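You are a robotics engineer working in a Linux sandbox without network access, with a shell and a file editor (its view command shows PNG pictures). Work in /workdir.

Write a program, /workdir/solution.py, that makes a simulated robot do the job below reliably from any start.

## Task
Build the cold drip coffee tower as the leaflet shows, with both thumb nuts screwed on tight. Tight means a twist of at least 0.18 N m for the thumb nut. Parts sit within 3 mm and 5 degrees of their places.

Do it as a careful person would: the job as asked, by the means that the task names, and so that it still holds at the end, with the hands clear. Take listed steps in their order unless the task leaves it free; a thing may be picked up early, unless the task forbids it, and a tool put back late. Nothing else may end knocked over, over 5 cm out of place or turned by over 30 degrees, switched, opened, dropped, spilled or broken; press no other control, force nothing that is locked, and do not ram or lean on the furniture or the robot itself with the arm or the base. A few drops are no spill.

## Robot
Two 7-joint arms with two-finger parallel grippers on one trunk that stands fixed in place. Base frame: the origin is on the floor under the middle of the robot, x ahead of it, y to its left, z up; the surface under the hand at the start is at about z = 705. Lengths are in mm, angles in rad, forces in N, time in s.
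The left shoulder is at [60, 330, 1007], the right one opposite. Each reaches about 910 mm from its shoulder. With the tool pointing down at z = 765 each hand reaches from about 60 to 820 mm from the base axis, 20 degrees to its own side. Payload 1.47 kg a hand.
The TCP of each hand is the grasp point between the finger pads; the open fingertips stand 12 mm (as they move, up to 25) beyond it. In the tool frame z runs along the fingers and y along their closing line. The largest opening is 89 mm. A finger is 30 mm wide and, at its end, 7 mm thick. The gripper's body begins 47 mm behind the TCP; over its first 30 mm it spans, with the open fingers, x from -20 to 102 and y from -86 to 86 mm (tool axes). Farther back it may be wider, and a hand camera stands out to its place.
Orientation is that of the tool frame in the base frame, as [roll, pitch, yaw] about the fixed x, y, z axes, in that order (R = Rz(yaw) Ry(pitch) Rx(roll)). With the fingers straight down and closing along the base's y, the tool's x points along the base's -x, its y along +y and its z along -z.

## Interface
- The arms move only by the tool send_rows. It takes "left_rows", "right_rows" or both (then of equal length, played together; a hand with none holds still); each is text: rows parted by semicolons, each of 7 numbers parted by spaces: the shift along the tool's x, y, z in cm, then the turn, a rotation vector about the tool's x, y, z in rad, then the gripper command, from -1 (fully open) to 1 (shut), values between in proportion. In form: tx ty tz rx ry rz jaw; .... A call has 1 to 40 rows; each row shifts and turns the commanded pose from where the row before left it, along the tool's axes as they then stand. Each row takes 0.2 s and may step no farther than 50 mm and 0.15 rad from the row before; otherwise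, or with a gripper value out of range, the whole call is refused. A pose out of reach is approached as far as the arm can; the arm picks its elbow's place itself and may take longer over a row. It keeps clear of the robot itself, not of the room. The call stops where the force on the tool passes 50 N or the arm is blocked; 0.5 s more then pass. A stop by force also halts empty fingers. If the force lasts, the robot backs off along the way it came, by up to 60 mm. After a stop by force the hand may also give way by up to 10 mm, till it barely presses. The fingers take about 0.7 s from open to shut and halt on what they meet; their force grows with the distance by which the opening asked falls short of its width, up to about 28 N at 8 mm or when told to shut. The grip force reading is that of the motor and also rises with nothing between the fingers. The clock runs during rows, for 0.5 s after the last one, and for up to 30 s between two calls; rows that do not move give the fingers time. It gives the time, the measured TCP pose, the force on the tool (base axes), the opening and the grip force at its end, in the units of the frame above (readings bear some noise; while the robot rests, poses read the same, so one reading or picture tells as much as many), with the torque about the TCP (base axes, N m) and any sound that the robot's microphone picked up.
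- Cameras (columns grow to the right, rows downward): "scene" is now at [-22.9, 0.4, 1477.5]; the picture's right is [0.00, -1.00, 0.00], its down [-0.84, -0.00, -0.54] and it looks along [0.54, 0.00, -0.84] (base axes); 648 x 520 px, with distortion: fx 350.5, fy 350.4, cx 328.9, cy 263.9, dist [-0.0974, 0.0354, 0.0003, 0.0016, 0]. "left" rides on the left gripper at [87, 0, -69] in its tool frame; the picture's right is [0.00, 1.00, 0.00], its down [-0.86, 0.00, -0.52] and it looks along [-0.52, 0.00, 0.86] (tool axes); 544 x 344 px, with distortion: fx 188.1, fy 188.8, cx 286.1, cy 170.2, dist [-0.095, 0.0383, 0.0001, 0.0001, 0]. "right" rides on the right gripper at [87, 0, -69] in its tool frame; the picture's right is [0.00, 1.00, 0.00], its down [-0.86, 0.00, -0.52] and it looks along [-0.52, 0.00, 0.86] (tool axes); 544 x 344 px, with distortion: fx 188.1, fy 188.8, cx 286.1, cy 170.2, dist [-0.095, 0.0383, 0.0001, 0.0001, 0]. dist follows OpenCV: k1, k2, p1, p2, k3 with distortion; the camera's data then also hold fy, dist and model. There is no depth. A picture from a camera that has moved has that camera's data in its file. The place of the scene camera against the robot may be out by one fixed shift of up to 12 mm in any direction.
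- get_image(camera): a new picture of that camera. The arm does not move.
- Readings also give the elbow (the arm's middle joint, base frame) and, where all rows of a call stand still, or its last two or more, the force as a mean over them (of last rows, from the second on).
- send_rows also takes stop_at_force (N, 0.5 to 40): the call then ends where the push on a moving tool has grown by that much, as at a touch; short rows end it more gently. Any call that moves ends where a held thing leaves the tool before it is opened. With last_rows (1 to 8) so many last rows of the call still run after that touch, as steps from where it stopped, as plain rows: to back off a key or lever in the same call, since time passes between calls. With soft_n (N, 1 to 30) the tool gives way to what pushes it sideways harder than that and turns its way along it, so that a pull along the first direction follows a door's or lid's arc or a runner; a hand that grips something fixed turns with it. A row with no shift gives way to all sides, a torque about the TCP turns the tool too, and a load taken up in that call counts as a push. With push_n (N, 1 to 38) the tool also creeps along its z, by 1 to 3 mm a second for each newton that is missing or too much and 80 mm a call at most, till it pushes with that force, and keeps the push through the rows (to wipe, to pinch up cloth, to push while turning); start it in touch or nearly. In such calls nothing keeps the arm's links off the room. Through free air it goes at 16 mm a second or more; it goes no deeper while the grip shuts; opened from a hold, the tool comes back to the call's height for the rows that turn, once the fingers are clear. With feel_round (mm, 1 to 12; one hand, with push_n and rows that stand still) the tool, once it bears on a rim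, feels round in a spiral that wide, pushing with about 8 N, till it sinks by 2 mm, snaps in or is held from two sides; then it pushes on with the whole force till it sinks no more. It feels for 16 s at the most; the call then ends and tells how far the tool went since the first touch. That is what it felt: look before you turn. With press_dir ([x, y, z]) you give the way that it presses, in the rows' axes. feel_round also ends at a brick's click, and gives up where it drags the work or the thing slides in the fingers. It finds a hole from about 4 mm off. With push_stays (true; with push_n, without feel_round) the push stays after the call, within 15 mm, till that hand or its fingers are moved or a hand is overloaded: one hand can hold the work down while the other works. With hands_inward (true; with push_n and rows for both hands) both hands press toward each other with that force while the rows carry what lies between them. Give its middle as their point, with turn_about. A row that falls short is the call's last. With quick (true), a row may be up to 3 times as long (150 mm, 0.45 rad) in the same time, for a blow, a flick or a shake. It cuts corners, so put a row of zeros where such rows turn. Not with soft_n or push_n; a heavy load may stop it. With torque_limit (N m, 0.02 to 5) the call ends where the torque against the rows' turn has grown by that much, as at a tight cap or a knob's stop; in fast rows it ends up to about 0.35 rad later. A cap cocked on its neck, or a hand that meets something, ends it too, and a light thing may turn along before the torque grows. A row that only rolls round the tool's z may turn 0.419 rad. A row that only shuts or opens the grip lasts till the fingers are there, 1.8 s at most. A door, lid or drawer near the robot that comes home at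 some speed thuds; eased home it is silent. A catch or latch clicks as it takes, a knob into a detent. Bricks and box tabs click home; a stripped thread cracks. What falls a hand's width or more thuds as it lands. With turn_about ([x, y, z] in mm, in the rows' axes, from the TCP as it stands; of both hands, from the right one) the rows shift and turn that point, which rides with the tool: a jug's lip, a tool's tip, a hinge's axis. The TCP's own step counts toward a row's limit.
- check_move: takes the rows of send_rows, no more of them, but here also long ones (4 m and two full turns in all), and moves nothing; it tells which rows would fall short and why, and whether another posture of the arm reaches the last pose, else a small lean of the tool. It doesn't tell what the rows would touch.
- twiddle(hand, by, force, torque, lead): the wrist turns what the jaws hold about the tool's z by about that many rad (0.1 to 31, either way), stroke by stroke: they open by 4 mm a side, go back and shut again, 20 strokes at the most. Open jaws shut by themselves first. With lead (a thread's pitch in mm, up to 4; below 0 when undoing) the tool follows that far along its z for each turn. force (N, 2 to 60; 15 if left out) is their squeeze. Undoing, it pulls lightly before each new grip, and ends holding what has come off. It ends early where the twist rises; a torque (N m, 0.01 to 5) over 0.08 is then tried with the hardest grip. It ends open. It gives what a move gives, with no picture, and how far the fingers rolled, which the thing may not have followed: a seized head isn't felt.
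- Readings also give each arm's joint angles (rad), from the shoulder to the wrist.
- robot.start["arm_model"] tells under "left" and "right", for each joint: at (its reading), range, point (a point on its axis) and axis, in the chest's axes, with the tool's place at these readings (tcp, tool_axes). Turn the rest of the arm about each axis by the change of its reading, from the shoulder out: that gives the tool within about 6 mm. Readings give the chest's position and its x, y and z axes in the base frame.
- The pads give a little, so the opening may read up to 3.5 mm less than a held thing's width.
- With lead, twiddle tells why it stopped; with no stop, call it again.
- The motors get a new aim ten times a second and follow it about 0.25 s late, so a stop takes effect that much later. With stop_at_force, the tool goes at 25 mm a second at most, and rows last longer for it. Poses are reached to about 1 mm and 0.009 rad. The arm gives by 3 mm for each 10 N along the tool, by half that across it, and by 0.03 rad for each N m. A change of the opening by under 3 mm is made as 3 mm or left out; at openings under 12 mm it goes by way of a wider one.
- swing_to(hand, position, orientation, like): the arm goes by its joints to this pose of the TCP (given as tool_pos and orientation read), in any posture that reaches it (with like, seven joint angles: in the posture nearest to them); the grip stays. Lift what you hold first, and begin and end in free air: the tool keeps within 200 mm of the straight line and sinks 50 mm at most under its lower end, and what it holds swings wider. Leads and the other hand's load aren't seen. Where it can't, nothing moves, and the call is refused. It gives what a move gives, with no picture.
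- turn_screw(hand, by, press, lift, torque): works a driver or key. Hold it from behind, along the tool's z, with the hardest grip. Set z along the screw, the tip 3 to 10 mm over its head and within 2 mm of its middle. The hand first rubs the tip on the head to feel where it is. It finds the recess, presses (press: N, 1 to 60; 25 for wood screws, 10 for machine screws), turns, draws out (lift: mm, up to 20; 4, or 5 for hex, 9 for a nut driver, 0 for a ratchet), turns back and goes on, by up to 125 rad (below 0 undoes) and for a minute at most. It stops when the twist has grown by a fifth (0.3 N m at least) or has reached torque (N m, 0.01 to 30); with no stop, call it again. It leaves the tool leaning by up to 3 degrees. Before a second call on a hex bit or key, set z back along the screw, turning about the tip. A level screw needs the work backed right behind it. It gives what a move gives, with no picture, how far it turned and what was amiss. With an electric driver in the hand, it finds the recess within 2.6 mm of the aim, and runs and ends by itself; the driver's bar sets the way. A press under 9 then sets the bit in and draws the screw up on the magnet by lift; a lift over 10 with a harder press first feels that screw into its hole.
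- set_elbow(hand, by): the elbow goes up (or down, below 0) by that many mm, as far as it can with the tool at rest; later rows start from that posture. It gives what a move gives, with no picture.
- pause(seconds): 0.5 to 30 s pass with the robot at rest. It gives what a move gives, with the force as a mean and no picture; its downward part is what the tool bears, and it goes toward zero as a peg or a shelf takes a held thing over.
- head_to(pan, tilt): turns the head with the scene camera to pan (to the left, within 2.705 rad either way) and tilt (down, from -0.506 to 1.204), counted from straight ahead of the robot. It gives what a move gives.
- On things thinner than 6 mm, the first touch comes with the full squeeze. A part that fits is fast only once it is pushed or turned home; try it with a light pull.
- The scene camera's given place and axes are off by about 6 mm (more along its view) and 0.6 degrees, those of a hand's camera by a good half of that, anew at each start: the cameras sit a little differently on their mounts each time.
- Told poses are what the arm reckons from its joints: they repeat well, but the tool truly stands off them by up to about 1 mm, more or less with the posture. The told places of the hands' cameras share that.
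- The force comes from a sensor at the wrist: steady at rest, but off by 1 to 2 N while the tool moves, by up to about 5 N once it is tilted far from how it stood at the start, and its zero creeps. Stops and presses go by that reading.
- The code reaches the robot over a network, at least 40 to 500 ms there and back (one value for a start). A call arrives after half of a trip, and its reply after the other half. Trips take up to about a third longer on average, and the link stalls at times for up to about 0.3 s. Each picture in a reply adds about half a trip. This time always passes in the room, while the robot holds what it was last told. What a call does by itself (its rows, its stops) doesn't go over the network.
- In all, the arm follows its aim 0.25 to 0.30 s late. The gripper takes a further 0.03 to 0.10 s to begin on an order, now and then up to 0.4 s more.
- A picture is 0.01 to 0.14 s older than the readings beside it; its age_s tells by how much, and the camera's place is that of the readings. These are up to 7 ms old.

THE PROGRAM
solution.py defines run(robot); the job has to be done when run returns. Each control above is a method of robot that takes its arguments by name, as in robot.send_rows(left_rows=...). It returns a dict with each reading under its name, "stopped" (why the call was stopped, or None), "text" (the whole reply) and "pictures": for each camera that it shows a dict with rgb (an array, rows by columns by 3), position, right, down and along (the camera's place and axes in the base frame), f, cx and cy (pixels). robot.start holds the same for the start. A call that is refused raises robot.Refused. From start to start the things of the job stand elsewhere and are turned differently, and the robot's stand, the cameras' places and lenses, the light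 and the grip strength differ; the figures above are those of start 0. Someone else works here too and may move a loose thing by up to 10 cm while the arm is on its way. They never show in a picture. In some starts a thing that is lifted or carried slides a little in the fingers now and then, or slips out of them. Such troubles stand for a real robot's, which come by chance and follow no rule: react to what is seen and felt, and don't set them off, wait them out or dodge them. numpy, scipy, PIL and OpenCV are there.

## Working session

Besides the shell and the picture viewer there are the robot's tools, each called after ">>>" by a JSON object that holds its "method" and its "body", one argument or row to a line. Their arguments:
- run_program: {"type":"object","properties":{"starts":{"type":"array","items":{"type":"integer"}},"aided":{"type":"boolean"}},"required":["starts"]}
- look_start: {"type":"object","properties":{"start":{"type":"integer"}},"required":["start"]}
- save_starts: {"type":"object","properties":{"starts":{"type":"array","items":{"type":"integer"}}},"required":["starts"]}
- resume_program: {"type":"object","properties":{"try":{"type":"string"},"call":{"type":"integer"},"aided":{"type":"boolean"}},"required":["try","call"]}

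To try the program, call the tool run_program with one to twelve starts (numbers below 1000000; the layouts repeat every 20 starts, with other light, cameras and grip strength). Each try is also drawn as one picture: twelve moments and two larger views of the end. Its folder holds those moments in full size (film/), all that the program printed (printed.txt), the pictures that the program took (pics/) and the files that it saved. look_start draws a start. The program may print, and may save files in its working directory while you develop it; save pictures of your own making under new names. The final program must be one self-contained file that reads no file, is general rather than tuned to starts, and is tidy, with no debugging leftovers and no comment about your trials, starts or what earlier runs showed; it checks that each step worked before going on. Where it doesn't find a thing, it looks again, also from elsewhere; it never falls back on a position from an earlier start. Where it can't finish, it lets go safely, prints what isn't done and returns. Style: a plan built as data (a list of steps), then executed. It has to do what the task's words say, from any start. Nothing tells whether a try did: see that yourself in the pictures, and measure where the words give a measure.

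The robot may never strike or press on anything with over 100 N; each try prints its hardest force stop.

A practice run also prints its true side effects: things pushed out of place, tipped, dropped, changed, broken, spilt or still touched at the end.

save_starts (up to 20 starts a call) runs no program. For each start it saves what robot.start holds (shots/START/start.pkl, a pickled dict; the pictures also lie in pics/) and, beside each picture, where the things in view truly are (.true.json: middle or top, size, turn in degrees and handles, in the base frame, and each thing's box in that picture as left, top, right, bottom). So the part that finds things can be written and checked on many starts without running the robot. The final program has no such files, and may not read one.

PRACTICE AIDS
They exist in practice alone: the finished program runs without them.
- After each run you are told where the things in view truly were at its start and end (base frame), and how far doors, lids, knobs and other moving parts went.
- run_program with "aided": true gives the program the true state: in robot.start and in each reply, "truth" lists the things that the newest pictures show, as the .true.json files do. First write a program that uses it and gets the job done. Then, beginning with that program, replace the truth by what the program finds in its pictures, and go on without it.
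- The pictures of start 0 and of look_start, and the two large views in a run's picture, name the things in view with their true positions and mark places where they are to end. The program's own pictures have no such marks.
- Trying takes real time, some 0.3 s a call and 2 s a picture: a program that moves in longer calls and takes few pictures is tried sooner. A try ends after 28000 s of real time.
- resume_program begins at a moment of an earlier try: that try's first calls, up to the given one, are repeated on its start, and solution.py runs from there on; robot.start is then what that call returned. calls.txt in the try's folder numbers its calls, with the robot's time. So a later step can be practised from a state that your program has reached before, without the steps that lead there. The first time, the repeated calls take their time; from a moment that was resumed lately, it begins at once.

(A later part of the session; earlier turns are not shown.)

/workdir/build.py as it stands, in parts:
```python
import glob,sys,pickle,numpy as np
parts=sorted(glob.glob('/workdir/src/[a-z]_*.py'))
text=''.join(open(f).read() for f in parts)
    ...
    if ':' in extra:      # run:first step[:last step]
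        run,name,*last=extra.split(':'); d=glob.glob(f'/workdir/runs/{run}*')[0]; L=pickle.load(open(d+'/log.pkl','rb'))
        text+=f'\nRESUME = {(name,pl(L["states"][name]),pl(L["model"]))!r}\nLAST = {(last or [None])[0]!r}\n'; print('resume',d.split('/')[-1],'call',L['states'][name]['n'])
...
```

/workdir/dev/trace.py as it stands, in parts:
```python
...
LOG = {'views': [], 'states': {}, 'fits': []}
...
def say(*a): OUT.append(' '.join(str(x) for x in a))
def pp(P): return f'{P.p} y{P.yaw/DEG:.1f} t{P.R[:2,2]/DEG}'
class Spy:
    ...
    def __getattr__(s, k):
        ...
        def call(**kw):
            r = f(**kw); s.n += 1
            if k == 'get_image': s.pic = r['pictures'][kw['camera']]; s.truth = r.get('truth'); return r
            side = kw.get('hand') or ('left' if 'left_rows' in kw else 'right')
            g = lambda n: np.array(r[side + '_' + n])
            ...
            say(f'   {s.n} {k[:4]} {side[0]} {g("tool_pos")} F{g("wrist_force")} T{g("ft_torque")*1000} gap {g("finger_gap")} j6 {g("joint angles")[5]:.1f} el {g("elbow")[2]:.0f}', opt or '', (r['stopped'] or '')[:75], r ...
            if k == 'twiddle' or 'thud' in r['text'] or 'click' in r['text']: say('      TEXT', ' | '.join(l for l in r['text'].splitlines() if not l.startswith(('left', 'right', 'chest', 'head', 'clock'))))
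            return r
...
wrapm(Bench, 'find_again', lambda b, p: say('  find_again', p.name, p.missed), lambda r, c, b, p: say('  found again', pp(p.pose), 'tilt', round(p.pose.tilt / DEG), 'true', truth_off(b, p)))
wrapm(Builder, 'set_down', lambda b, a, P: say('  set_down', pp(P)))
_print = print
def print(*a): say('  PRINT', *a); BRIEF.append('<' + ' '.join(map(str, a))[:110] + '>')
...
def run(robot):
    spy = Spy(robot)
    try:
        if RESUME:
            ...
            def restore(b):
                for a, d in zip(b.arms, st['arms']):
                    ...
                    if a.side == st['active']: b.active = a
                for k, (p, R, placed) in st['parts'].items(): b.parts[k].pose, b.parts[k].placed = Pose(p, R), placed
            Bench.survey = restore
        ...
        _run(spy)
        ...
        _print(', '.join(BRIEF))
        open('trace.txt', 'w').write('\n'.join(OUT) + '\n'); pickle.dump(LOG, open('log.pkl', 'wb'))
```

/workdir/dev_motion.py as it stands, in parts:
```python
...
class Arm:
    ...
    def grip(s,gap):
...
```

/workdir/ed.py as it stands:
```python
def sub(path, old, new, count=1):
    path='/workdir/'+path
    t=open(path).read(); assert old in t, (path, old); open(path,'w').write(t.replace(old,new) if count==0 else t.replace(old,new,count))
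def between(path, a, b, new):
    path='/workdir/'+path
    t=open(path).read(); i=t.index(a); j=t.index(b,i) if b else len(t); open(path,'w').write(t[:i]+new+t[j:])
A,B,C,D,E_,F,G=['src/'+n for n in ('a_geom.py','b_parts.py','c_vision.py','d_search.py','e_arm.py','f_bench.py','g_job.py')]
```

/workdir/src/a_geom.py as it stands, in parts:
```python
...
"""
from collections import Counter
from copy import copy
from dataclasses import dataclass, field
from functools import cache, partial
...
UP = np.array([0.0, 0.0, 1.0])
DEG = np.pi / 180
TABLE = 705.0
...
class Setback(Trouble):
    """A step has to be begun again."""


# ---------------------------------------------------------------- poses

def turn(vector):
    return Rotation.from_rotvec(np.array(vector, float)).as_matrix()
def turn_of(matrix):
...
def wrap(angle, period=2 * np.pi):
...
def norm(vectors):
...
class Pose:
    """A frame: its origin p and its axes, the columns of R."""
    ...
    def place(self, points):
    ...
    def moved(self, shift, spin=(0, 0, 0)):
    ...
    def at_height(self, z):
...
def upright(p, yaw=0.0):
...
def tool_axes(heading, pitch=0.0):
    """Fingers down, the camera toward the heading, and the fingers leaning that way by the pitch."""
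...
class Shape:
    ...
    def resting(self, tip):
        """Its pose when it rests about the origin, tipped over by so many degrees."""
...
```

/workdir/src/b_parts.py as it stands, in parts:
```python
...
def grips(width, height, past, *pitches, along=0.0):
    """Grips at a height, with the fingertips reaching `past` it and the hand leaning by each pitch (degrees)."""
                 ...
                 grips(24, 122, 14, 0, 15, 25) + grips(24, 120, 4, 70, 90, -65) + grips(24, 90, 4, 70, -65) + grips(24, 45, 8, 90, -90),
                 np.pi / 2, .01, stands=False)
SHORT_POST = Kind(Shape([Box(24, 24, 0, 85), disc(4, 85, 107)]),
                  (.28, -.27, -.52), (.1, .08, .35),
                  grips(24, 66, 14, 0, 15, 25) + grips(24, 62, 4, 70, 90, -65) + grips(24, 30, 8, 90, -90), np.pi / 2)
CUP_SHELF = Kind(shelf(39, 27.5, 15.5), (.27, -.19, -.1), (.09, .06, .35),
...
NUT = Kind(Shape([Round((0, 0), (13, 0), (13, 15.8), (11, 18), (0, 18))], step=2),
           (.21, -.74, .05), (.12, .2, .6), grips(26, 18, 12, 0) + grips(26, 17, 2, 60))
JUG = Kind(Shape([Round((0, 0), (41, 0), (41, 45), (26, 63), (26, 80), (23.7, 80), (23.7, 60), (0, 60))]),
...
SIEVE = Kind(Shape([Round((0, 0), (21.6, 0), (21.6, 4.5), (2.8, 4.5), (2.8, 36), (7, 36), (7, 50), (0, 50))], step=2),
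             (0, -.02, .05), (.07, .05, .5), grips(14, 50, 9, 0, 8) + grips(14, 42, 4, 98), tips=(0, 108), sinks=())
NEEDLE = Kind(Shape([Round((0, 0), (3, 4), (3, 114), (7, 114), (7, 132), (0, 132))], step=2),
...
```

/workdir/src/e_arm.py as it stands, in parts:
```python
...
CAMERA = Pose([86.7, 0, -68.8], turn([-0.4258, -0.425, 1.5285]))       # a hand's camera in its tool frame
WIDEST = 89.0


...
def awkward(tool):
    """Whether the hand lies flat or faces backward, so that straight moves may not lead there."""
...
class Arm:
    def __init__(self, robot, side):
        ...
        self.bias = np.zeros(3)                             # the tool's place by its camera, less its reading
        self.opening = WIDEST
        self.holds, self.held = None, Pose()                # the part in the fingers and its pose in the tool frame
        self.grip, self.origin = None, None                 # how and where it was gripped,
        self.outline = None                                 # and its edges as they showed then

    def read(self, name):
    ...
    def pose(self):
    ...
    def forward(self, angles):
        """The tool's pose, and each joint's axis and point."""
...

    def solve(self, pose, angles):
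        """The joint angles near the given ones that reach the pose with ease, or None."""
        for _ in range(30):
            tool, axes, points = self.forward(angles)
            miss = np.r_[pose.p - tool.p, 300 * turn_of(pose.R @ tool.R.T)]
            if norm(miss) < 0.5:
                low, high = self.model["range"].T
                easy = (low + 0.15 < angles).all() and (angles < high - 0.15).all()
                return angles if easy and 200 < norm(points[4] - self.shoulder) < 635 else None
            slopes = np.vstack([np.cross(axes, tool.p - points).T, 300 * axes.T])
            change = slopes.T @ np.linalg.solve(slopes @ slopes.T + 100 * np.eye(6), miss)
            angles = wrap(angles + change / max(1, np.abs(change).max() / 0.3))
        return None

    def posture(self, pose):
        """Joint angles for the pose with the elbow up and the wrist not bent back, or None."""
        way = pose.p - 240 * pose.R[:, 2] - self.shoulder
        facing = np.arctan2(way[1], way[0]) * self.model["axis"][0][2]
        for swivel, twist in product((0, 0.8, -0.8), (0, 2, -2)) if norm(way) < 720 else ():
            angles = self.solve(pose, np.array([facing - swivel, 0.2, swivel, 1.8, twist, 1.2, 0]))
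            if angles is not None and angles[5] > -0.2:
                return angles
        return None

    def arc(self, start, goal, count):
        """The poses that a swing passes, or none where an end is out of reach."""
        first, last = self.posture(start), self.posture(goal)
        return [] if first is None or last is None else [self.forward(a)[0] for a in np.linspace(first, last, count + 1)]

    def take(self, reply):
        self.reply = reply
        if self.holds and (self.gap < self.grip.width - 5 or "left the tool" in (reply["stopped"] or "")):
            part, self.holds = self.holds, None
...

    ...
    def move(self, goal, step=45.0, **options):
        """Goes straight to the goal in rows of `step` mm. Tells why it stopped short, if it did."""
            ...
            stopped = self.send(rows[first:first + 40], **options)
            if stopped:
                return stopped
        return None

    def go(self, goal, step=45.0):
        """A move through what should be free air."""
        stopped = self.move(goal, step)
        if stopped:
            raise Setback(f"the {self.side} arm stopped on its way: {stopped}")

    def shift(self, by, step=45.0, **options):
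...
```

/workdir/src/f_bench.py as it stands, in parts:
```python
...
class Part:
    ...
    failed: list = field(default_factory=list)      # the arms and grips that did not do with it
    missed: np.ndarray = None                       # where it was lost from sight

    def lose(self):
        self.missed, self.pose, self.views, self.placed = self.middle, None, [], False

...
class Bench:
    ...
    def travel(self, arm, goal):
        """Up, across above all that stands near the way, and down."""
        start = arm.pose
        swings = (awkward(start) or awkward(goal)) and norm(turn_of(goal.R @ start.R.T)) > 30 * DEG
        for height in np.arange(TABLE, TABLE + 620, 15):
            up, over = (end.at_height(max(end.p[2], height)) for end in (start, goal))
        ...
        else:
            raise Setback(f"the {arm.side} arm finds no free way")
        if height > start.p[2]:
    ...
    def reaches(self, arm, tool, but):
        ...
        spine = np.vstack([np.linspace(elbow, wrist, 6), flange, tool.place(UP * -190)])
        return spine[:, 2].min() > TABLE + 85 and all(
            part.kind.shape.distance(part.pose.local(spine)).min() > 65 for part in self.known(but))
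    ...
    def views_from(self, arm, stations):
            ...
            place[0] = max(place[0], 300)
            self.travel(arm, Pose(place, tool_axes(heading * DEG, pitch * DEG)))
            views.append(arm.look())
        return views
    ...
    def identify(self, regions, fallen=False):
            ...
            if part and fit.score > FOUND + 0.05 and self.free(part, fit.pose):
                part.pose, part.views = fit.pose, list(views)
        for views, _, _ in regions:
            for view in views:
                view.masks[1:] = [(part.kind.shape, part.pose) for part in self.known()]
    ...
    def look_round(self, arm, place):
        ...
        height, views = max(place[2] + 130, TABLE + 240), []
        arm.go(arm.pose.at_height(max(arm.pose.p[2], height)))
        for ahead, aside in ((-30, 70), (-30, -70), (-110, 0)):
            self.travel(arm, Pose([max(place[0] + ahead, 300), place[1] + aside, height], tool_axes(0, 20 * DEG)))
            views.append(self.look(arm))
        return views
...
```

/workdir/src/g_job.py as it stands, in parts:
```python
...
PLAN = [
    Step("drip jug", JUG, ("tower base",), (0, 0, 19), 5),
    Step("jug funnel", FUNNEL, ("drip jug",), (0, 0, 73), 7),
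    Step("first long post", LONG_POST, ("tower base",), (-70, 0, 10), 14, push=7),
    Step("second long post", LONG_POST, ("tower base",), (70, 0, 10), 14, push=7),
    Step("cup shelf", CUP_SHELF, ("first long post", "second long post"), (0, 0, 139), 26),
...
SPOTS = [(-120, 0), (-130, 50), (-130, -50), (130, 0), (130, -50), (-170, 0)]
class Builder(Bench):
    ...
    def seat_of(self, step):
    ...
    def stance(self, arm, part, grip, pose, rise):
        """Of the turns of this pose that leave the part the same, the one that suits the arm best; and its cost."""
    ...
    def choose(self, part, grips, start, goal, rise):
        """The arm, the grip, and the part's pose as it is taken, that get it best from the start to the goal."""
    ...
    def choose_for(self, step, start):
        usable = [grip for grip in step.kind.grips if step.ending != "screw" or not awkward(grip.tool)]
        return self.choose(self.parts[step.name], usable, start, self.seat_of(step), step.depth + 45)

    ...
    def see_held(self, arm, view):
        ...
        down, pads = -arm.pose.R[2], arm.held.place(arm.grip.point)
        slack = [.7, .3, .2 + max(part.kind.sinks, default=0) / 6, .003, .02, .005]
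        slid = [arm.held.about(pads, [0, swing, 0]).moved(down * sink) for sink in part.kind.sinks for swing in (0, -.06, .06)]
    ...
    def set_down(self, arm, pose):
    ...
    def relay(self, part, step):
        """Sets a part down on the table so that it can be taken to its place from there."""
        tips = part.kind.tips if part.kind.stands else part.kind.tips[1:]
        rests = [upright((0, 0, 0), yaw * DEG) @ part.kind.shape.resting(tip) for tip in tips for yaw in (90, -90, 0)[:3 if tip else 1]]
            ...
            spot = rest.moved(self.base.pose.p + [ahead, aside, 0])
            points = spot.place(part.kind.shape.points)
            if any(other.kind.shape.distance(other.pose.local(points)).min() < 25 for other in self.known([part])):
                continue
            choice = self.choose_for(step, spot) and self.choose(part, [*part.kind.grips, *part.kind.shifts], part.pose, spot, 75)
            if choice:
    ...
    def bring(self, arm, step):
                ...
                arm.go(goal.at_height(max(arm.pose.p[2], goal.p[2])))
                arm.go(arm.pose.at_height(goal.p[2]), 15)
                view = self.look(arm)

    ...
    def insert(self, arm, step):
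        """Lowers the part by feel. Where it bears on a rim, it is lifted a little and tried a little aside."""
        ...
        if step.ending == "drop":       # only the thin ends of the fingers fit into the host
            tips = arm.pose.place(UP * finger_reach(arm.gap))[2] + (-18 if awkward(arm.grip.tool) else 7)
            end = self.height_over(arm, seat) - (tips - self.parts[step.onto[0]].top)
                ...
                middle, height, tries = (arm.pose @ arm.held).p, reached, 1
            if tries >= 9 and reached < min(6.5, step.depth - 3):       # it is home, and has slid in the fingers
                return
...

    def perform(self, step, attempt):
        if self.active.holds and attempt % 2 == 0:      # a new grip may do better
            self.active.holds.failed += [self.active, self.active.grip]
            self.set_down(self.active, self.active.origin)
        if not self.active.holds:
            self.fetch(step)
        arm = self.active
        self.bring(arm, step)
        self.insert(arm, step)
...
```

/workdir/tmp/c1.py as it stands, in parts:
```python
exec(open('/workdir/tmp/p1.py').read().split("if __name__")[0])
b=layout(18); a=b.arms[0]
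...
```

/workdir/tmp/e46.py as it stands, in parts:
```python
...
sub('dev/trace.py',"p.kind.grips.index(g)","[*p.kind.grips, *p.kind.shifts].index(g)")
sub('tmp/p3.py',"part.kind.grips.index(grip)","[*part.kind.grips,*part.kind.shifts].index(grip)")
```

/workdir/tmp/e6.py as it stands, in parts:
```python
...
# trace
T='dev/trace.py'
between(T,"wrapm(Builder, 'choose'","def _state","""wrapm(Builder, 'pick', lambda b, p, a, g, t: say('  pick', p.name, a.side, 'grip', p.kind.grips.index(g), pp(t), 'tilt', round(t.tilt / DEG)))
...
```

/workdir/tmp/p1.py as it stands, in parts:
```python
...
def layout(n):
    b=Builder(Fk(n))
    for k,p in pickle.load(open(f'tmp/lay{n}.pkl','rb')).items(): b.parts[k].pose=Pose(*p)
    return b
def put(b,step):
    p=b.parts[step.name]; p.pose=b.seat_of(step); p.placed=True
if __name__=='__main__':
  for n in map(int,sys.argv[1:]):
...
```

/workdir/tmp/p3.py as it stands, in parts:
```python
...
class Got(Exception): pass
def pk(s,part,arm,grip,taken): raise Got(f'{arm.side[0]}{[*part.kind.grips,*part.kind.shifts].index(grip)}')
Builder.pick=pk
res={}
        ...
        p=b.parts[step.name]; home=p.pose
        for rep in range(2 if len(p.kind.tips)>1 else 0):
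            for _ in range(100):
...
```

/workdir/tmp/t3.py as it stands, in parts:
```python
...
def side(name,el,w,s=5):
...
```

```bash
cd /workdir; cp -r src src_034; cat > tmp/e47.py <<'EOF'
import sys; sys.path.insert(0,'/workdir')
from ed import *
sub(A,'from collections import Counter\n','from collections import Counter\nfrom contextlib import suppress\n')
sub(A,'''    """A step has to be begun again."""
''','''    """A step has to be begun again."""


class OutOfReach(Setback):
    """An arm does not get to where it is sent."""
''')
# arm
sub(E_,'''        self.opening = WIDEST
''','''        self.opening = WIDEST
        self.cramped = False                                # whether its last move fell short
''')
between(E_,'    def solve(self','    def take(self','''    def solve(self, pose, angles):
        """The joint angles near the given ones that reach the pose, or None."""
        middle = self.model["range"].mean(1)
        for _ in range(30):
            tool, axes, points = self.forward(angles)
            miss = np.r_[pose.p - tool.p, 300 * turn_of(pose.R @ tool.R.T)]
            if norm(miss) < 0.5:
                return angles
            slopes = np.vstack([np.cross(axes, tool.p - points).T, 300 * axes.T])
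            change = slopes.T @ np.linalg.solve(slopes @ slopes.T + 100 * np.eye(6), miss)
            angles = middle + wrap(angles + change / max(1, np.abs(change).max() / 0.3) - middle)
        return None

    def posture(self, pose):
        """Joint angles that reach the pose with ease, the elbow up and the wrist not bent back; or None."""
        way, (low, high) = pose.p - 240 * pose.R[:, 2] - self.shoulder, self.model["range"].T
        facing = np.arctan2(way[1], way[0]) * self.model["axis"][0][2]
        for swivel, twist in product((0, 0.8, -0.8), (0, 2, -2)) if norm(way) < 720 else ():
            angles = self.solve(pose, np.array([facing - swivel, 0.2, swivel, 1.8, twist, 1.2, 0]))
            if angles is not None and np.minimum(angles - low, high - angles).min() > 0.15 and angles[5] > -0.2:
                if FOLDED < norm(self.forward(angles)[2][4] - self.shoulder) < STRETCHED:
                    return angles
        return None

    def arc(self, start, goal, count):
        """The poses that a swing passes, or none where an end is out of reach."""
        first, last = self.solve(start, self.read("joint angles")), self.posture(goal)
        if first is None or last is None:
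            return []
        return [self.forward(angles)[0] for angles in np.linspace(first, last, count + 1)]

''')
sub(E_,'WIDEST = 89.0\n','WIDEST = 89.0                   # the fingers\' opening\nFOLDED, STRETCHED = 200, 635    # how near to the shoulder and how far from it the wrist is taken\n')
sub(E_,'''            if stopped:
                return stopped
        return None
''','''            if stopped:
                return stopped
        self.cramped = norm(self.pose.p - goal.p) > 8 or norm(turn_of(self.pose.R @ goal.R.T)) > 0.1
        return "it fell short" if self.cramped else None
''')
sub(E_,'''        stopped = self.move(goal, step)
        if stopped:
            raise Setback(f"the {self.side} arm stopped on its way: {stopped}")
''','''        self.cramped = False
        stopped = self.move(goal, step)
        if stopped:
            raise (OutOfReach if self.cramped else Setback)(f"the {self.side} arm stopped on its way: {stopped}")
''')
# bench
sub(F,'''        swings = (awkward(start) or awkward(goal)) and norm(turn_of(goal.R @ start.R.T)) > 30 * DEG
''','''        swings = arm.cramped or (awkward(start) or awkward(goal)) and norm(turn_of(goal.R @ start.R.T)) > 30 * DEG
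        arm.cramped = False
''')
sub(F,'raise Setback(f"the {arm.side} arm finds no free way")','raise OutOfReach(f"the {arm.side} arm finds no free way")')
sub(F,'''        return spine[:, 2].min() > TABLE + 85 and all(''','''        passing = np.maximum(wrist - arm.shoulder, [-np.inf, -np.inf, 0])      # the wrist's way up, by the shoulder
        return norm(passing) > FOLDED and spine[:, 2].min() > TABLE + 85 and all(''')
sub(F,'''            self.travel(arm, Pose(place, tool_axes(heading * DEG, pitch * DEG)))
''','''            with suppress(OutOfReach):
                self.travel(arm, Pose(place, tool_axes(heading * DEG, pitch * DEG)))
''')
sub(F,'''        arm.go(arm.pose.at_height(max(arm.pose.p[2], height)))
        for ahead, aside in ((-30, 70), (-30, -70), (-110, 0)):
            self.travel(arm, Pose([max(place[0] + ahead, 300), place[1] + aside, height], tool_axes(0, 20 * DEG)))
''','''        arm.move(arm.pose.at_height(max(arm.pose.p[2], height)))
        for ahead, aside in ((-30, 70), (-30, -70), (-110, 0)):
            with suppress(OutOfReach):
                self.travel(arm, Pose([max(place[0] + ahead, 300), place[1] + aside, height], tool_axes(0, 20 * DEG)))
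''')
sub(F,'''    missed: np.ndarray = None                       # where it was lost from sight
''','''    missed: np.ndarray = None                       # where it was lost from sight
    stood: Pose = None                              # where it was laid out
''')
sub(F,'''                part.pose, part.views = fit.pose, list(views)
''','''                part.pose, part.views = fit.pose, list(views)
                part.stood = part.stood if fallen else fit.pose
''')
# job
between(G,'        tips = part.kind.tips if part.kind.stands','            points = spot.place','''        kind, spots = part.kind, [part.stood] if part.stood and part.kind.stands else []
        for tip in kind.tips if kind.stands else kind.tips[1:]:
            spots += [upright(self.base.pose.p + [ahead, aside, 0], yaw * DEG) @ kind.shape.resting(tip)
                      for yaw in ((90, -90, 0) if tip else (90,)) for ahead, aside in SPOTS]
        for spot in spots:
''')
sub(G,'points = spot.place(part.kind.shape.points)','points = spot.place(kind.shape.points)')
sub(G,'[*part.kind.grips, *part.kind.shifts], part.pose, spot, 75)','[*kind.grips, *kind.shifts], part.pose, spot, 75)')
sub(G,'.2 + max(part.kind.sinks, default=0) / 6,','1.7 if len(part.kind.sinks) > 1 else .2,')
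sub(G,'''                arm.go(arm.pose.at_height(goal.p[2]), 15)
''','''                if arm.move(arm.pose.at_height(goal.p[2]), 5, stop_at_force=6):
                    arm.shift(UP * 3)
''')
sub(G,'reached < min(6.5, step.depth - 3):       # it is home, and has slid in the fingers','reached < np.clip(step.depth / 6, 6.5, step.depth - 3):     # home, but slid in the fingers')
sub(G,'''    def perform(self, step, attempt):
        if self.active.holds and attempt % 2 == 0:      # a new grip may do better
            self.active.holds.failed += [self.active, self.active.grip]
            self.set_down(self.active, self.active.origin)
        if not self.active.holds:
''','''    def perform(self, step, attempt):
        arm, anew = self.active, self.active.holds and attempt % 2 == 0
        if anew or arm.cramped:         # another grip may do better
            self.parts[step.name].failed += [arm, arm.grip]
        if anew:
            self.set_down(arm, arm.origin)
        if not arm.holds:
''')
sub(B,'grips(26, 17, 2, 60)','grips(26, 17.8, 5.5, 66)')
sub(B,'np.pi / 2, .01, stands=False)','np.pi / 2, .01, stands=False, sinks=range(0, 31, 3))')
sub(B,'grips(24, 30, 8, 90, -90), np.pi / 2)','grips(24, 30, 8, 90, -90), np.pi / 2,\n                  sinks=range(0, 31, 3))')
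EOF
python3 tmp/e47.py && python3 build.py && export OMP_NUM_THREADS=1 && (python3 tmp/p1.py 0 1 2 3 4 5 6 7 8 9 > tmp/pa.txt & python3 tmp/p1.py 10 11 12 13 14 15 16 17 18 19 > tmp/pb.txt; wait; cat tmp/pa.txt tmp/pb.txt)
```

```text
1449 lines
0 12s l0:-19>-30 l0:-28>-30 r0:83>90 r0:-7>90 r0:60>90 l0:53>-30 l0:-4>-30 l0:44>-30 r0:83>90 r0:-6>90 r0:-96>90 r0:-16>15 r0:-14>30 l0:-1>-30 l0:-4>-30 l0:82>-30
1 11s l0:-16>-16 l0:-17>-16 r0:81>89 r0:-8>89 r0:83>89 l0:53>-31 l0:-3>-16 l0:-63>-16 r0:83>89 r0:-8>89 r0:83>89 r0:-10>29 r0:1>29 l0:-0>-16 l0:-9>-16 l0:-48>-16
2 7s l0:-6>-27 l0:-15>-27 r0:-81>78 r0:8>78 r0:79>78 l0:49>-12 l0:7>-27 l0:0>-27 r0:-82>78 r0:10>78 r0:-81>78 r0:-4>18 r0:-12>33 l0:-0>-27 l0:-3>-27 l0:9>-27
3 6s l0:-18>-35 l0:-30>-35 r0:-87>10 r0:3>100 r0:-87>100 l0:-65>-35 l0:-6>-35 l0:-15>-35 r0:-86>-80 r0:4>100 r0:-86>100 r0:-17>10 r0:-17>25 l0:0>-35 l0:-23>-35 l0:-11>-35
4 4s l0:-19>-28 l0:-24>-28 r0:-92>92 r0:-3>92 r0:51>92 l0:38>-28 l0:-13>-28 l0:-13>-28 r0:-91>92 r0:-3>92 r0:-92>92 r0:-24>2 r0:-9>17 l0:-1>-28 l0:-13>-28 l0:-0>-28
5 6s l0:-17>-33 l0:-29>-33 r0:-93>87 r0:-2>87 l0:-57>-93 l0:39>-33 l0:-10>-33 l0:-39>-33 r0:-91>87 r0:-1>87 r0:-91>87 r0:-30>12 r0:-13>27 l0:-1>-33 l0:-27>-33 l0:51>-33
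6 6s l0:-18>-21 l0:-34>-21 r0:85>84 r0:-5>84 r0:82>84 l0:51>-36 l0:-4>-21 l0:28>-21 r0:-95>84 r0:-4>84 r0:-94>84 r0:-17>9 r0:-22>24 l0:-2>-21 l0:-21>-21 l0:59>-21
7 7s l0:-15>-21 l0:-12>-21 r0:90>84 r0:1>84 r0:91>84 l0:47>-36 l0:-5>-21 l0:-10>-21 r0:-87>84 r0:-1>84 r0:-90>84 r0:-8>24 r0:-9>24 l0:-1>-21 l0:-5>-21 l0:7>-21
8 8s l0:-18>-28 l0:-28>-28 r0:-84>92 r0:6>92 r0:94>92 l0:-62>-28 l0:-12>-28 l0:43>-28 r0:-83>92 r0:8>92 r0:-83>92 r0:-9>17 r0:-23>32 l0:-1>-28 l0:-14>-28 l0:-95>-28
9 5s l0:-19>-18 l0:-12>-18 r0:-87>87 r0:3>87 r0:99>87 l0:56>-33 l1:-11>-18 l0:-7>-18 r0:-88>87 r0:3>87 r0:-87>87 r0:-19>12 r0:-18>12 l0:-1>-18 l0:-20>-18 l0:-2>-18
10 6s l0:-17>-18 l0:-19>-18 r0:-78>12 r0:12>102 r0:-77>102 l0:48>-18 l0:-8>-18 l0:2>-18 r0:-75>102 r0:12>102 r0:-77>102 r0:-14>12 r0:-16>27 l0:-0>-18 l0:-4>-18 l0:0>-18
11 7s l0:-10>-27 l0:-16>-27 r0:90>93 r0:0>93 r0:79>93 l0:-65>-27 l1:-13>-27 l0:-16>-27 r0:-89>93 r0:-0>93 r0:-89>93 r0:-18>3 r0:-20>18 l0:-3>-27 l0:-6>-27 l0:1>-27
12 8s l0:-17>-21 l0:-20>-21 r0:-87>9 r0:4>99 r0:-86>99 l0:48>-21 l1:-8>-21 l0:-17>-21 r0:-86>-81 r0:2>99 r0:-86>99 r0:-24>9 r0:-20>24 l0:-1>-21 l0:-21>-21 l0:1>-21
13 6s l0:-15>-27 l0:-14>-27 r0:85>93 r0:-4>93 r0:87>93 l0:44>-27 l0:-10>18 l0:-15>-27 r0:-93>93 r0:-3>93 r0:-93>93 r0:-3>18 r0:-14>18 l0:-1>-27 l0:-13>-27 l0:-0>-27
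14 6s l0:-19>-30 l0:-15>-30 r0:-83>90 r0:6>90 r0:-83>90 l0:31>-30 l0:-13>-30 l0:-15>-30 r0:-82>90 r0:8>90 r0:-83>90 r0:-13>15 r0:-5>15 l0:-3>-30 l0:-6>-30 l0:1>-30
15 6s l0:-4>-12 l0:-17>-12 r0:-84>78 r0:6>78 r0:-48>78 l0:39>-12 l0:8>-12 l0:-5>-12 r0:-82>78 r1:7>78 r0:-83>-102 r0:-6>18 second thumb nut NONE l0:-0>-12 l0:-3>-12 l0:6>-12
16 6s l0:-20>-27 l0:-29>-27 r0:-85>93 r0:5>93 l0:-82>-87 l0:52>-27 l0:-11>-27 l0:-19>-27 r0:-84>93 r0:6>93 r0:-84>93 r0:-19>18 r0:-17>18 l0:-3>-27 l0:-9>-27 l0:55>-27
17 5s l0:-5>-14 l0:-14>-14 r0:83>91 r0:-7>91 r0:77>91 l0:59>-29 l0:4>-14 l0:2>-14 r0:85>91 r1:-6>91 r0:-96>-89 r0:-2>16 second thumb nut NONE l0:15>-14 l0:2>-14 l0:10>-14
18 7s l0:-4>-27 l0:-29>-27 r0:83>93 r0:-6>93 l0:-63>-87 l0:53>-27 l0:-6>-27 l0:57>-27 r0:83>93 r0:-7>93 r0:84>93 r0:-11>18 r0:0>33 l0:3>-27 l0:-4>-27 l0:-64>-27
19 8s l0:-4>-24 l0:-9>-24 r0:93>81 r0:2>81 r0:94>81 l0:45>-9 l0:-6>-24 l0:2>-24 r0:-85>81 r0:3>81 r0:-86>81 r0:-0>21 r0:-11>21 l0:-2>-24 l0:-8>-24 l0:7>-24
```

```bash
cd /workdir; head -20 dv.py; grep -E "pick|set_down" runs/034_start13{5,7}/trace.txt | grep -E "nut|set_down" | cut -c1-140; cat > tmp/c2.py <<'EOF'
exec(open('/workdir/tmp/p1.py').read().split("if __name__")[0])
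for n in (15,17):
    b=layout(n)
    for step in PLAN[:12]: put(b,step)
    step=PLAN[12]; p=b.parts[step.name]; g=p.kind.grips[0]; print(n,p.pose.p,b.seat_of(step).p)
    for a in b.arms:
        print(a.side,b.stance(a,p,g,p.pose,80)[0],b.stance(a,p,g,b.seat_of(step),55)[0])
        for up in (0,55):
            T=(b.seat_of(step)@g.tool).moved(UP*up); print('  ',norm(T.p-240*T.R[:,2]-a.shoulder), [None if (q:=a.posture(Pose(T.p,tool_axes(h*DEG)))) is None else int(norm(a.forward(q)[2][4]-a.shoulder)) for h in range(-60,61,30)])
EOF
OMP_NUM_THREADS=1 python3 tmp/c2.py
```

```text
import glob,pickle,json,sys,time
import lib
from lib import stack,ortho,dirs
for f in sorted(glob.glob('/workdir/src/[a-z]_*.py')): exec(compile(open(f).read(),f,'exec'))
np.set_printoptions(precision=2,suppress=True,linewidth=200)
def draw(view,items,scale=2,crop=None,others=()):
    """items: (shape,pose)"""
    im=cv2.resize(np.clip(view.image,0,255).astype(np.uint8)[:,:,::-1],None,fx=scale,fy=scale,interpolation=cv2.INTER_CUBIC)
    allp=[]
    for shape,pose in items:
        p,t=view.edges(shape,pose)
        if not len(p): continue
        uv=(view.project(pose.place(p))+0.5)*scale-0.5; allp.append(uv)
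        for q in uv: cv2.circle(im,tuple(np.round(q).astype(int)),1 if scale>3 else 0,(255,0,255),-1)
    if crop is not None and allp:
        uv=np.vstack(allp); a=np.maximum(uv.min(0)-crop*scale,0).astype(int); b=(uv.max(0)+crop*scale).astype(int); im=im[a[1]:b[1],a[0]:b[0]]
    return im
def ps(P): return f'{np.round(P.p,2)} yaw {P.yaw/DEG:.2f} tilt {np.round(P.R[:2,2]/DEG,2)}'
MOUNT0={'right':Pose([-3.43,2.68,-4.1],turn(np.array([-.16,-.1,.4])*DEG)),'left':Pose([-1.38,2.2,-.39],turn(np.array([-.57,.16,-.1])*DEG))}
def calpic(p,mount):
runs/034_start135/trace.txt:  pick first thumb nut right grip 0 [ 515.6 -401.4  708.7] y-0.0 t[0. 0.] tilt 0
runs/034_start135/trace.txt:  pick second thumb nut right grip 0 [ 595.2 -391.7  708.4] y0.0 t[0. 0.] tilt 0
runs/034_start135/trace.txt:  set_down [454.6  14.1 705. ] y45.0 t[0. 0.]
runs/034_start135/trace.txt:  pick second thumb nut left grip 0 [455.   14.8 703.9] y45.2 t[-0.1 -0.3] tilt 0
runs/034_start137/trace.txt:  pick first thumb nut right grip 0 [ 457.5 -326.9  708.9] y0.0 t[-0. -0.] tilt 0
runs/034_start137/trace.txt:  pick second thumb nut right grip 0 [ 536.9 -334.3  710.2] y-0.0 t[ 0. -0.] tilt 0
runs/034_start137/trace.txt:  set_down [432.5  47.8 705.3] y60.0 t[0. 0.]
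runs/034_start137/trace.txt:  pick second thumb nut left grip 0 [432.5  48.1 705.6] y-60.0 t[-0.  -0.1] tilt 0
15 [ 515.72 -400.83  709.02] [587.75  83.1  961.93]
left inf 10.25677354451632
   624.9026305080511 [557, 557, 557, 557, 557]
   646.8108178650335 [582, 582, 582, 582, 582]
right 0.16030214501559192 inf
   707.1485865941253 [None, None, None, None, None]
   726.5810760083288 [None, None, None, None, None]
17 [ 458.6  -327.16  707.46] [552.02 118.38 961.59]
left inf 10.1239040173641
   580.9882557255578 [514, 514, 514, 514, 514]
   604.4591323630016 [541, 541, 541, 541, 541]
right 0.06140883419704867 inf
   702.8104553198664 [633, 633, 633, 633, 633]
   722.3337355495203 [None, None, None, None, None]
```

```bash
cd /workdir; cat > tmp/e48.py <<'EOF'
import sys; sys.path.insert(0,'/workdir')
from ed import *
sub('dev/trace.py',"pickle.dump(LOG, open('log.pkl', 'wb'))","pickle.dump(LOG, open('log.pkl', 'wb')); pickle.dump({k: LOG.get(k) for k in ('states', 'model')}, open('states.pkl', 'wb'))")
sub('dev/trace.py',"            if k == 'twiddle' or","            for key in r:\n                if 'out of reach' in key: say('      SHORT', r[key]); BRIEF.append(f'SHORT@{s.n}')\n            if k == 'twiddle' or")
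sub('dev/trace.py',"b.parts[k].pose, b.parts[k].placed = Pose(p, R), placed","b.parts[k].pose, b.parts[k].placed = Pose(p, R), placed; b.parts[k].stood = Pose(p, R)")
sub('dev/trace.py',"lambda b, a, P: say('  set_down', pp(P)))","lambda b, a, P: (say('  set_down', pp(P)), BRIEF.append('set_down')))")
sub('build.py',"'/log.pkl'","'/states.pkl'")
sub('tmp/p1.py',"b.parts[k].pose=Pose(*p)","b.parts[k].pose=b.parts[k].stood=Pose(*p)")
sub('tmp/p3.py',"def pk(s,part,arm,grip,taken): raise Got(f'{arm.side[0]}{[*part.kind.grips,*part.kind.shifts].index(grip)}')\nBuilder.pick=pk",
 "def pk(s,part,arm,grip,taken): s.got=f'{arm.side[0]}{[*part.kind.grips,*part.kind.shifts].index(grip)}'; s.part=part\ndef sd(s,arm,put): raise Got(s.got+('h' if norm(put.p-s.part.stood.p)<1 else ''))\nBuilder.pick=pk; Builder.set_down=sd")
EOF
python3 tmp/e48.py; export OMP_NUM_THREADS=1; (timeout 550 python3 tmp/p3.py 3 8 15 > tmp/pa.txt & timeout 550 python3 tmp/p3.py 1 10 17 > tmp/pb.txt; wait; cat tmp/pa.txt tmp/pb.txt)
```

```text
drip jug           l3 l3 l3 l3 l3 l1
first long post    r4 Rr9 r3 r3 Rr8 X(15,20)
second long post   r3 r3 r3 r3 Rr8 Rr8
grounds cup        l3 Rr8 l3 l3 Rl8 l4
sieve disc         X(3,-73) X(3,-101) X(8,176) X(8,-18) X(15,-91) X(15,-86)
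first short post   r3 r3 r3 r3 r4 r4
second short post  r4 r3 r3 r3 r4 r6
first thumb nut    X(3,24) Rr1h Rr1h Rr1h Rr1h X(15,149)
second thumb nut   Rr1h Rr1h X(8,141) Rr1h Rr1 Rr1
water flask        l3 l4 l4 l3 l1 l4
valve needle       l3 l4 Rl6 l4 Rl6 l3
drip jug           l4 l5 X(10,164) l3 l4 l4
first long post    X(1,-170) Rr8 X(10,164) r4 X(17,-89) X(17,179)
second long post   r4 r3 r4 r3 Rr8 r7
grounds cup        l3 l3 Rl7 Rl8 l4 l3
sieve disc         X(1,4) X(1,115) X(10,-131) X(10,-58) X(17,57) X(17,-80)
first short post   r3 r3 r4 X(10,48) r3 X(17,-118)
second short post  r3 r4 X(10,96) r3 r4 r3
first thumb nut    Rr1h Rr1h Rr1h Rr1h Rr1h X(17,-150)
second thumb nut   Rl1h Rr1h Rr1h Rr1h Rr1 Rr1
water flask        l1 l3 l3 l4 l4 l4
valve needle       Rl6 l4 l3 l3 l3 Rl6
```

```bash
cd /workdir; cat > tmp/e49.py <<'EOF'
import sys; sys.path.insert(0,'/workdir')
from ed import *
sub(B,'grips(14, 50, 9, 0, 8) + grips(14, 42, 4, 98), tips=(0, 108), sinks=())','grips(14, 50, 9, 0, 8),\n             tips=(0, 108), shifts=grips(14, 29.5, 2.2, 72), sinks=())')
sub(B,'grips(26, 18, 12, 0) + grips(26, 17.8, 5.5, 66))','grips(26, 18, 12, 0), shifts=grips(26, 17.8, 5.5, 66))')
sub(G,'[2] + (-18 if awkward(arm.grip.tool) else 7)','[2] + 7')
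sub(G,'''        usable = [grip for grip in step.kind.grips if step.ending != "screw" or not awkward(grip.tool)]
        return self.choose(self.parts[step.name], usable, start''','''        return self.choose(self.parts[step.name], step.kind.grips, start''')
sub('tmp/p3.py',"for rep in range(2 if len(p.kind.tips)>1 else 0):","for rep in range(int(os.environ.get('REP',2)) if len(p.kind.tips)>1 and any(w in step.name for w in os.environ.get('ONLY','').split(',')) else 0):")
sub('tmp/p3.py',"res={}","res={}; import os")
EOF
python3 tmp/e49.py; export OMP_NUM_THREADS=1 REP=5 ONLY=sieve,nut; (timeout 550 python3 tmp/p3.py 3 8 15 > tmp/pa.txt & timeout 550 python3 tmp/p3.py 1 10 17 > tmp/pb.txt; wait; cat tmp/pa.txt tmp/pb.txt); cat tmp/p4.py
```

```text
sieve disc         Rl2h X(3,30) X(3,-8) Rl2h X(3,71) X(8,-62) Rl2h X(8,-22) X(8,-8) X(8,-113) X(15,-164) X(15,79) Rl2h Rl2h X(15,32)
first thumb nut    Rr1h Rr1h Rr1h Rr1h Rr1h Rr1h Rr1h Rr1h Rr1h Rr1h Rr1h Rr1h Rr1h Rr1h Rr1h
second thumb nut   Rr1h Rr1h Rr1h Rr1h Rr1h Rr1h Rr1h Rr1h X(8,-161) X(8,176) Rr1 Rr1 Rr1 Rr1 Rr1
sieve disc         X(1,162) X(1,118) X(1,-61) X(1,-17) X(1,-107) Rl2h X(10,-126) X(10,68) X(10,27) Rl2h Rl2h X(17,-47) X(17,-89) X(17,-116) X(17,24)
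first thumb nut    Rr1h Rr1h Rr1h Rr1h Rr1h Rr1h Rr1h Rr1h X(10,-124) Rr1h Rr1h Rr1h Rr1h Rr1h Rr1h
second thumb nut   Rr1h Rr1h Rr1h Rl1h Rr1h Rr1h Rr1h Rr1h Rr1h Rr1h Rr1 Rr1 Rr1 Rr1 Rr1
exec(open('/workdir/tmp/p1.py').read().split("if __name__")[0])
def why(b,arm,part,grip,pose,rise):
    floor=min(pose.place(part.kind.shape.points)[:,2].min(),b.base.pose.p[2]+4)
    near=[part]+[o for o in b.known() if o.placed and norm((o.pose.p-pose.p)[:2])<10]; s=''
    for spin in np.arange(0,2*np.pi-.01,part.kind.period or 30*DEG):
        tool=pose@upright((0,0,0),spin)@grip.tool
        if tool.place(hand_shape(round(grip.width),True).points)[:,2].min()<floor: s+='f'; continue
        if min(b.clearance(tool.moved(UP*u),grip.width+14,near) for u in (0,25,50,80))<=0: s+='c'; continue
        if any(arm.posture(tool.moved(UP*u)) is None for u in (0,rise)): s+='k'; continue
        s+='+' if all(b.reaches(arm,tool.moved(UP*u),near) for u in (0,rise)) else 'w'
    return s
for n in map(int,sys.argv[1:]):
    b=layout(n); print('layout',n,ps(b.base.pose))
    for step in PLAN:
        p=b.parts[step.name]
        for i,g in enumerate(p.kind.grips):
            if not awkward(g.tool): continue
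            spot=upright(b.base.pose.p+[-120,0,0])@p.kind.shape.resting(0)
            lie=[upright((*p.pose.p[:2],709),y*DEG)@p.kind.shape.resting(p.kind.tips[-1]) for y in (0,90,180,270)]
            print(f'{step.name:18s}',i,'seat',[why(b,a,p,g,b.seat_of(step),step.depth+45) for a in b.arms],'spot',[why(b,a,p,g,spot,75) for a in b.arms],'lie',[why(b,b.arms[int(p.pose.p[1]<b.base.pose.p[1])],p,g,P,80).replace('f','') for P in lie])
        put(b,step)
```

```bash
cd /workdir; cat > dev/t1.py <<'EOF'
TOPPLE.update({'grounds cup': (50, (0, -50, 0)), 'sieve disc': (45, (0, 70, 0)), 'first short post': (20, (0, 30, 0)),
               'first thumb nut': (30, (0, -50, 0)), 'second thumb nut': (30, (55, 0, 0)), 'valve needle': (110, (0, 25, 0))})
EOF
python3 build.py trace topple t1
```

```text
1581 lines
```

>>> {"method": "run_program", "body": {
  "starts": [143,148],
  "aided": true
}}

```text
start 143: the program ran to its end; ended at 1949 s after 1212 calls; force stops 5, the hardest at 62 N; side effects: none; picture: runs/036_start143/film.png
truly, at the start (base frame, mm): tower base middle [491.0, -140.0, 717.0], turned -80.0 degrees; long post middle [600.0, -337.0, 792.0], turned -86.0 degrees; short post middle [609.0, -477.0, 762.0], turned -86.0 degrees; long post middle [605.0, -407.0, 792.0], turned -86.0 degrees; short post middle [614.0, -546.0, 762.0], turned -86.0 degrees; drip jug middle [562.0, 53.0, 749.0], turned -85.0 degrees; jug funnel middle [379.0, 45.0, 719.0], turned -85.0 degrees; cup shelf middle [352.0, -393.0, 718.0], turned -87.0 degrees; grounds cup middle [558.0, 155.0, 741.0], turned -85.0 degrees; sieve disc middle [457.0, 197.0, 734.0], turned -85.0 degrees; cup lid middle [372.0, 140.0, 719.0], turned -85.0 degrees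; flask shelf middle [525.0, -407.0, 723.0], turned -86.0 degrees; water flask middle [546.0, 256.0, 761.0], turned -85.0 degrees; valve needle middle [468.0, 98.0, 775.0], turned -85.0 degrees; flask lid middle [364.0, 234.0, 719.0], turned -85.0 degrees; thumb nut middle [449.0, -552.0, 718.0], turned -86.0 degrees
truly, at the end (base frame, mm): tower base middle [491.0, -140.0, 717.0], turned -80.0 degrees; long post middle [503.0, -209.0, 797.0], turned 10.0 degrees; short post middle [480.0, -71.0, 919.0], turned 11.0 degrees; long post middle [479.0, -71.0, 797.0], turned -79.0 degrees; short post middle [503.0, -210.0, 919.0], turned 11.0 degrees; drip jug middle [492.0, -141.0, 763.0], turned -106.0 degrees; jug funnel middle [492.0, -141.0, 806.0], turned -91.0 degrees; cup shelf middle [491.0, -141.0, 860.0], turned 100.0 degrees; grounds cup middle [490.0, -141.0, 868.0], turned -103.0 degrees; cup lid middle [490.0, -141.0, 903.0], turned -107.0 degrees; flask shelf middle [492.0, -141.0, 956.0], turned 100.0 degrees; water flask middle [493.0, -142.0, 992.0], turned -122.0 degrees; valve needle middle [503.0, 114.0, 714.0], turned -106.0 degrees; flask lid middle [494.0, -142.0, 1047.0], turned -106.0 degrees; thumb nut middle [413.0, -19.0, 719.0], turned 174.0 degrees; thumb nut middle [523.0, -525.0, 718.0], turned -115.0 degrees
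t: toppled>, SHORT@715, SHORT@717, [tilt 0 true [-0.8  0.7  0.6] 0], SHORT@720, <first short post: the right arm stopped on its way: it fell short>, <first short post: the right arm finds no free way>, <flask shelf: the flask shelf slipped out of the fingers>, [tilt 1 true [-0.5  0.  -0.1] 0], flask shelf 2.8, <first thumb nut: toppled>, [tilt 0 true [-1.3 -0.4 -0.7] 180], <first thumb nut: the first thumb nut slipped out of the fingers>, <first thumb nut: the right arm stopped on its way: stopped in row 3 (right hand): the force on the tool passed>, <first thumb nut: the right arm stopped on its way: stopped in row 4 (right hand): the force on the tool passed>, <first thumb nut: the right arm stopped on its way: stopped in row 4 (right hand): the force on the tool passed>, <first thumb nut: the right arm stopped on its way: stopped in row 4 (right hand): the force on the tool passed>, <first thumb nut: the right arm stopped on its way: stopped in row 3 (right hand): the force on the tool passed>, <TROUBLE first thumb nut: no success in 7 attempts>, <second thumb nut: toppled>, [tilt 0 true [ 0.7  0.6 -0.3] 180], <second thumb nut: the second thumb nut slipped out of the fingers>, <second thumb nut: the right arm stopped on its way: stopped in row 3 (right hand): the held thing left the too>, <second thumb nut: the right arm stopped on its way: stopped in row 3 (right hand): the held thing left the too>, <second thumb nut: the right arm stopped on its way: stopped in row 3 (right hand): the held thing left the too>, <second thumb nut: the right arm stopped on its way: stopped in row 3 (right hand): the held thing left the too>, <second thumb nut: the right arm stopped on its way: stopped in row 3 (right hand): the held thing left the too>, <TROUBLE second thumb nut: no success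 in 7 attempts>, <valve needle: the valve needle was not where it had been>, [tilt 1 true [-0.8 -0.1  1.1] 2], <valve needle: toppled>, [tilt 89 true [ 0.3 -0.7 -0.4] 88], <valve needle: the valve needle was not where it had been>, [tilt 89 true [-1.1 -0.9 -0.1] 88], <valve needle: the valve needle was not where it had been>, [tilt 91 true [-0.8 -0.9  0.3] 88], <valve needle: the valve needle was not where it had been>, [tilt 89 true [-0.5 -1.  -0.3] 88], <valve needle: the valve needle was not where it had been>, [tilt 90 true [-0.8 -0.9  0.4] 88], <valve needle: the valve needle was not where it had been>, <TROUBLE valve needle: no success in 7 attempts>, END, <The tower is built.>

start 148: the program ran to its end; ended at 1486 s after 863 calls; force stops 1, the hardest at 68 N; side effects: none; picture: runs/036_start148/film.png
truly, at the start (base frame, mm): tower base middle [425.0, -81.0, 717.0], turned -88.0 degrees; long post middle [479.0, -272.0, 792.0], turned -83.0 degrees; short post middle [495.0, -411.0, 762.0], turned -83.0 degrees; long post middle [487.0, -342.0, 792.0], turned -83.0 degrees; short post middle [503.0, -481.0, 762.0], turned -83.0 degrees; drip jug middle [489.0, 109.0, 749.0], turned -84.0 degrees; jug funnel middle [306.0, 96.0, 719.0], turned -84.0 degrees; cup shelf middle [278.0, -229.0, 721.0], turned 94.0 degrees; grounds cup middle [481.0, 211.0, 741.0], turned -84.0 degrees; sieve disc middle [379.0, 250.0, 734.0], turned -84.0 degrees; cup lid middle [295.0, 191.0, 719.0], turned -84.0 degrees; flask shelf middle [407.0, -346.0, 723.0], turned -83.0 degrees; water flask middle [466.0, 312.0, 761.0], turned -84.0 degrees; valve needle middle [393.0, 152.0, 775.0], turned -84.0 degrees; flask lid middle [285.0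, 285.0, 719.0], turned -84.0 degrees; thumb nut middle [339.0, -495.0, 718.0], turned -83.0 degrees
truly, at the end (base frame, mm): tower base middle [425.0, -81.0, 717.0], turned -88.0 degrees; long post middle [422.0, -11.0, 797.0], turned 2.0 degrees; short post middle [422.0, -11.0, 919.0], turned 0.0 degrees; long post middle [427.0, -151.0, 798.0], turned 92.0 degrees; short post middle [427.0, -151.0, 919.0], turned -178.0 degrees; drip jug middle [425.0, -82.0, 763.0], turned -95.0 degrees; jug funnel middle [425.0, -82.0, 806.0], turned -82.0 degrees; cup shelf middle [425.0, -81.0, 860.0], turned 92.0 degrees; grounds cup middle [424.0, -81.0, 868.0], turned -45.0 degrees; cup lid middle [424.0, -81.0, 903.0], turned -156.0 degrees; flask shelf middle [425.0, -80.0, 957.0], turned 92.0 degrees; water flask middle [424.0, -80.0, 993.0], turned -110.0 degrees; valve needle middle [426.0, 127.0, 714.0], turned -91.0 degrees; flask lid middle [423.0, -80.0, 1048.0], turned 174.0 degrees; thumb nut middle [327.0, -466.0, 722.0], turned 47.0 degrees; thumb nut middle [422.0, -11.0, 972.0], turned -62.0 degrees
<grounds cup: toppled>, [tilt 14 true [ 1.  -0.1  0.3] 14], <sieve disc: toppled>, [tilt 0 true [ 0.8 -0.7  0.6] 0], <first short post: toppled>, [tilt 107 true [ 0.9 -0.2 -0.3] 109], <first short post: it found no way there; nothing moved>, set_down, <first short post: the first short post was not where it had been>, [tilt 89 true [ 0.7  0.1 -0.4] 90], flask shelf 1.7 x5 slid slid, <first thumb nut: toppled>, [tilt 9 true [-0.7  1.3 -1.3] 90], <first thumb nut: the first thumb nut was not where it had been>, [tilt 95 true [ 0.4 -0.1 -0.6] 90], <TROUBLE the first thumb nut is out of reach>, <second thumb nut: toppled>, [tilt 0 true None], 0.25/17, <valve needle: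 toppled>, [tilt 91 true [ 3.8 -1.  -3.3] 88], <valve needle: the valve needle was not where it had been>, [tilt 88 true [ 1.7 -0.5 -1.2] 88], <valve needle: the valve needle was not where it had been>, [tilt 89 true [ 0.8 -0.8 -0.3] 88], <valve needle: the valve needle was not where it had been>, [tilt 86 true [ 0.8 -0.3  3.1] 88], <valve needle: the left arm stopped on its way: stopped in row 7 (left hand): the force on the tool passed its >, <valve needle: the left arm stopped on its way: it fell short>, set_down, <valve needle: the valve needle was not where it had been>, <TROUBLE valve needle: no success in 7 attempts>, END, <The tower is built.>
```

```bash
cd /workdir; cat > br.sh <<'EOF'
#!/bin/bash
# br.sh run first last : compact lines between two call numbers
awk -v a=$2 -v b=$3 '/^   [0-9]+ /{n=$1} n>=a && n<=b' $(ls -d runs/$1*|head -1)/trace.txt | grep -v -E "^   [0-9]+ look" | sed -e 's/ T\[[^]]*\]//' -e "s/{'stop_at_force': \([0-9.]*\)}/s\1/" -e 's/stopped in row/STOP/' -e 's/\[0. 0. 0.\] \[0. 0. 0.\] //' -e 's/  */ /g' | cut -c1-${W:-140}
EOF
chmod +x br.sh; grep -n -E "PRINT|^==" runs/036_start143/trace.txt | sed -n '4,30p' | cut -c1-110; grep -E "force on the tool passed" runs/036_start1*/trace.txt | grep send | cut -c1-120
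```

```text
175:== second long post at call 130
225:== cup shelf at call 161
270:== grounds cup at call 189
292:  PRINT grounds cup: toppled
865:  PRINT grounds cup: the grounds cup does not go into its place
887:  PRINT grounds cup: the grounds cup was not where it had been
910:  PRINT grounds cup: the grounds cup was not where it had been
966:== sieve disc at call 619
990:  PRINT sieve disc: toppled
1045:== cup lid at call 672
1087:== first short post at call 698
1109:  PRINT first short post: toppled
1123:  PRINT first short post: the right arm stopped on its way: it fell short
1125:  PRINT first short post: the right arm finds no free way
1168:== second short post at call 747
1212:== flask shelf at call 775
1231:  PRINT flask shelf: the flask shelf slipped out of the fingers
1289:== first thumb nut at call 826
1310:  PRINT first thumb nut: toppled
1362:  PRINT first thumb nut: the first thumb nut slipped out of the fingers
1369:  PRINT first thumb nut: the right arm stopped on its way: stopped in row 3 (right hand): the force on th
1376:  PRINT first thumb nut: the right arm stopped on its way: stopped in row 4 (right hand): the force on th
1383:  PRINT first thumb nut: the right arm stopped on its way: stopped in row 4 (right hand): the force on th
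1390:  PRINT first thumb nut: the right arm stopped on its way: stopped in row 4 (right hand): the force on th
1397:  PRINT first thumb nut: the right arm stopped on its way: stopped in row 3 (right hand): the force on th
1398:  PRINT TROUBLE first thumb nut: no success in 7 attempts
1402:== second thumb nut at call 902
runs/036_start143/trace.txt:   879 send r [ 482.6 -134.8  990.1] F[-1.  -0.2  6.4] T[-140.   50.  -50.] gap 38.4 j6 0.7 
runs/036_start143/trace.txt:   884 send r [ 482.3 -133.6  989.9] F[-1.4  2.2  7. ] T[-160.  150.  -70.] gap 41.1 j6 0.7 
runs/036_start143/trace.txt:   889 send r [ 482.5 -133.9  990. ] F[-1.1  0.7  6.4] T[-150.   80.  -40.] gap 40.1 j6 0.7 
runs/036_start143/trace.txt:   894 send r [ 481.  -133.1  989.5] F[-1.3  2.3  7.1] T[-40.  80. -80.] gap 43.2 j6 0.7 el 
runs/036_start143/trace.txt:   899 send r [ 482.1 -135.1  989.9] F[-1.3  1.   7.1] T[-20.  80. -20.] gap 39.1 j6 0.7 el 
runs/036_start148/trace.txt:   814 send l [ 407.1  -21.7 1012.4] F[ 0.7 -1.6  6.1] T[190. 320.  30.] gap 14.1 j6 0.8 el 
```

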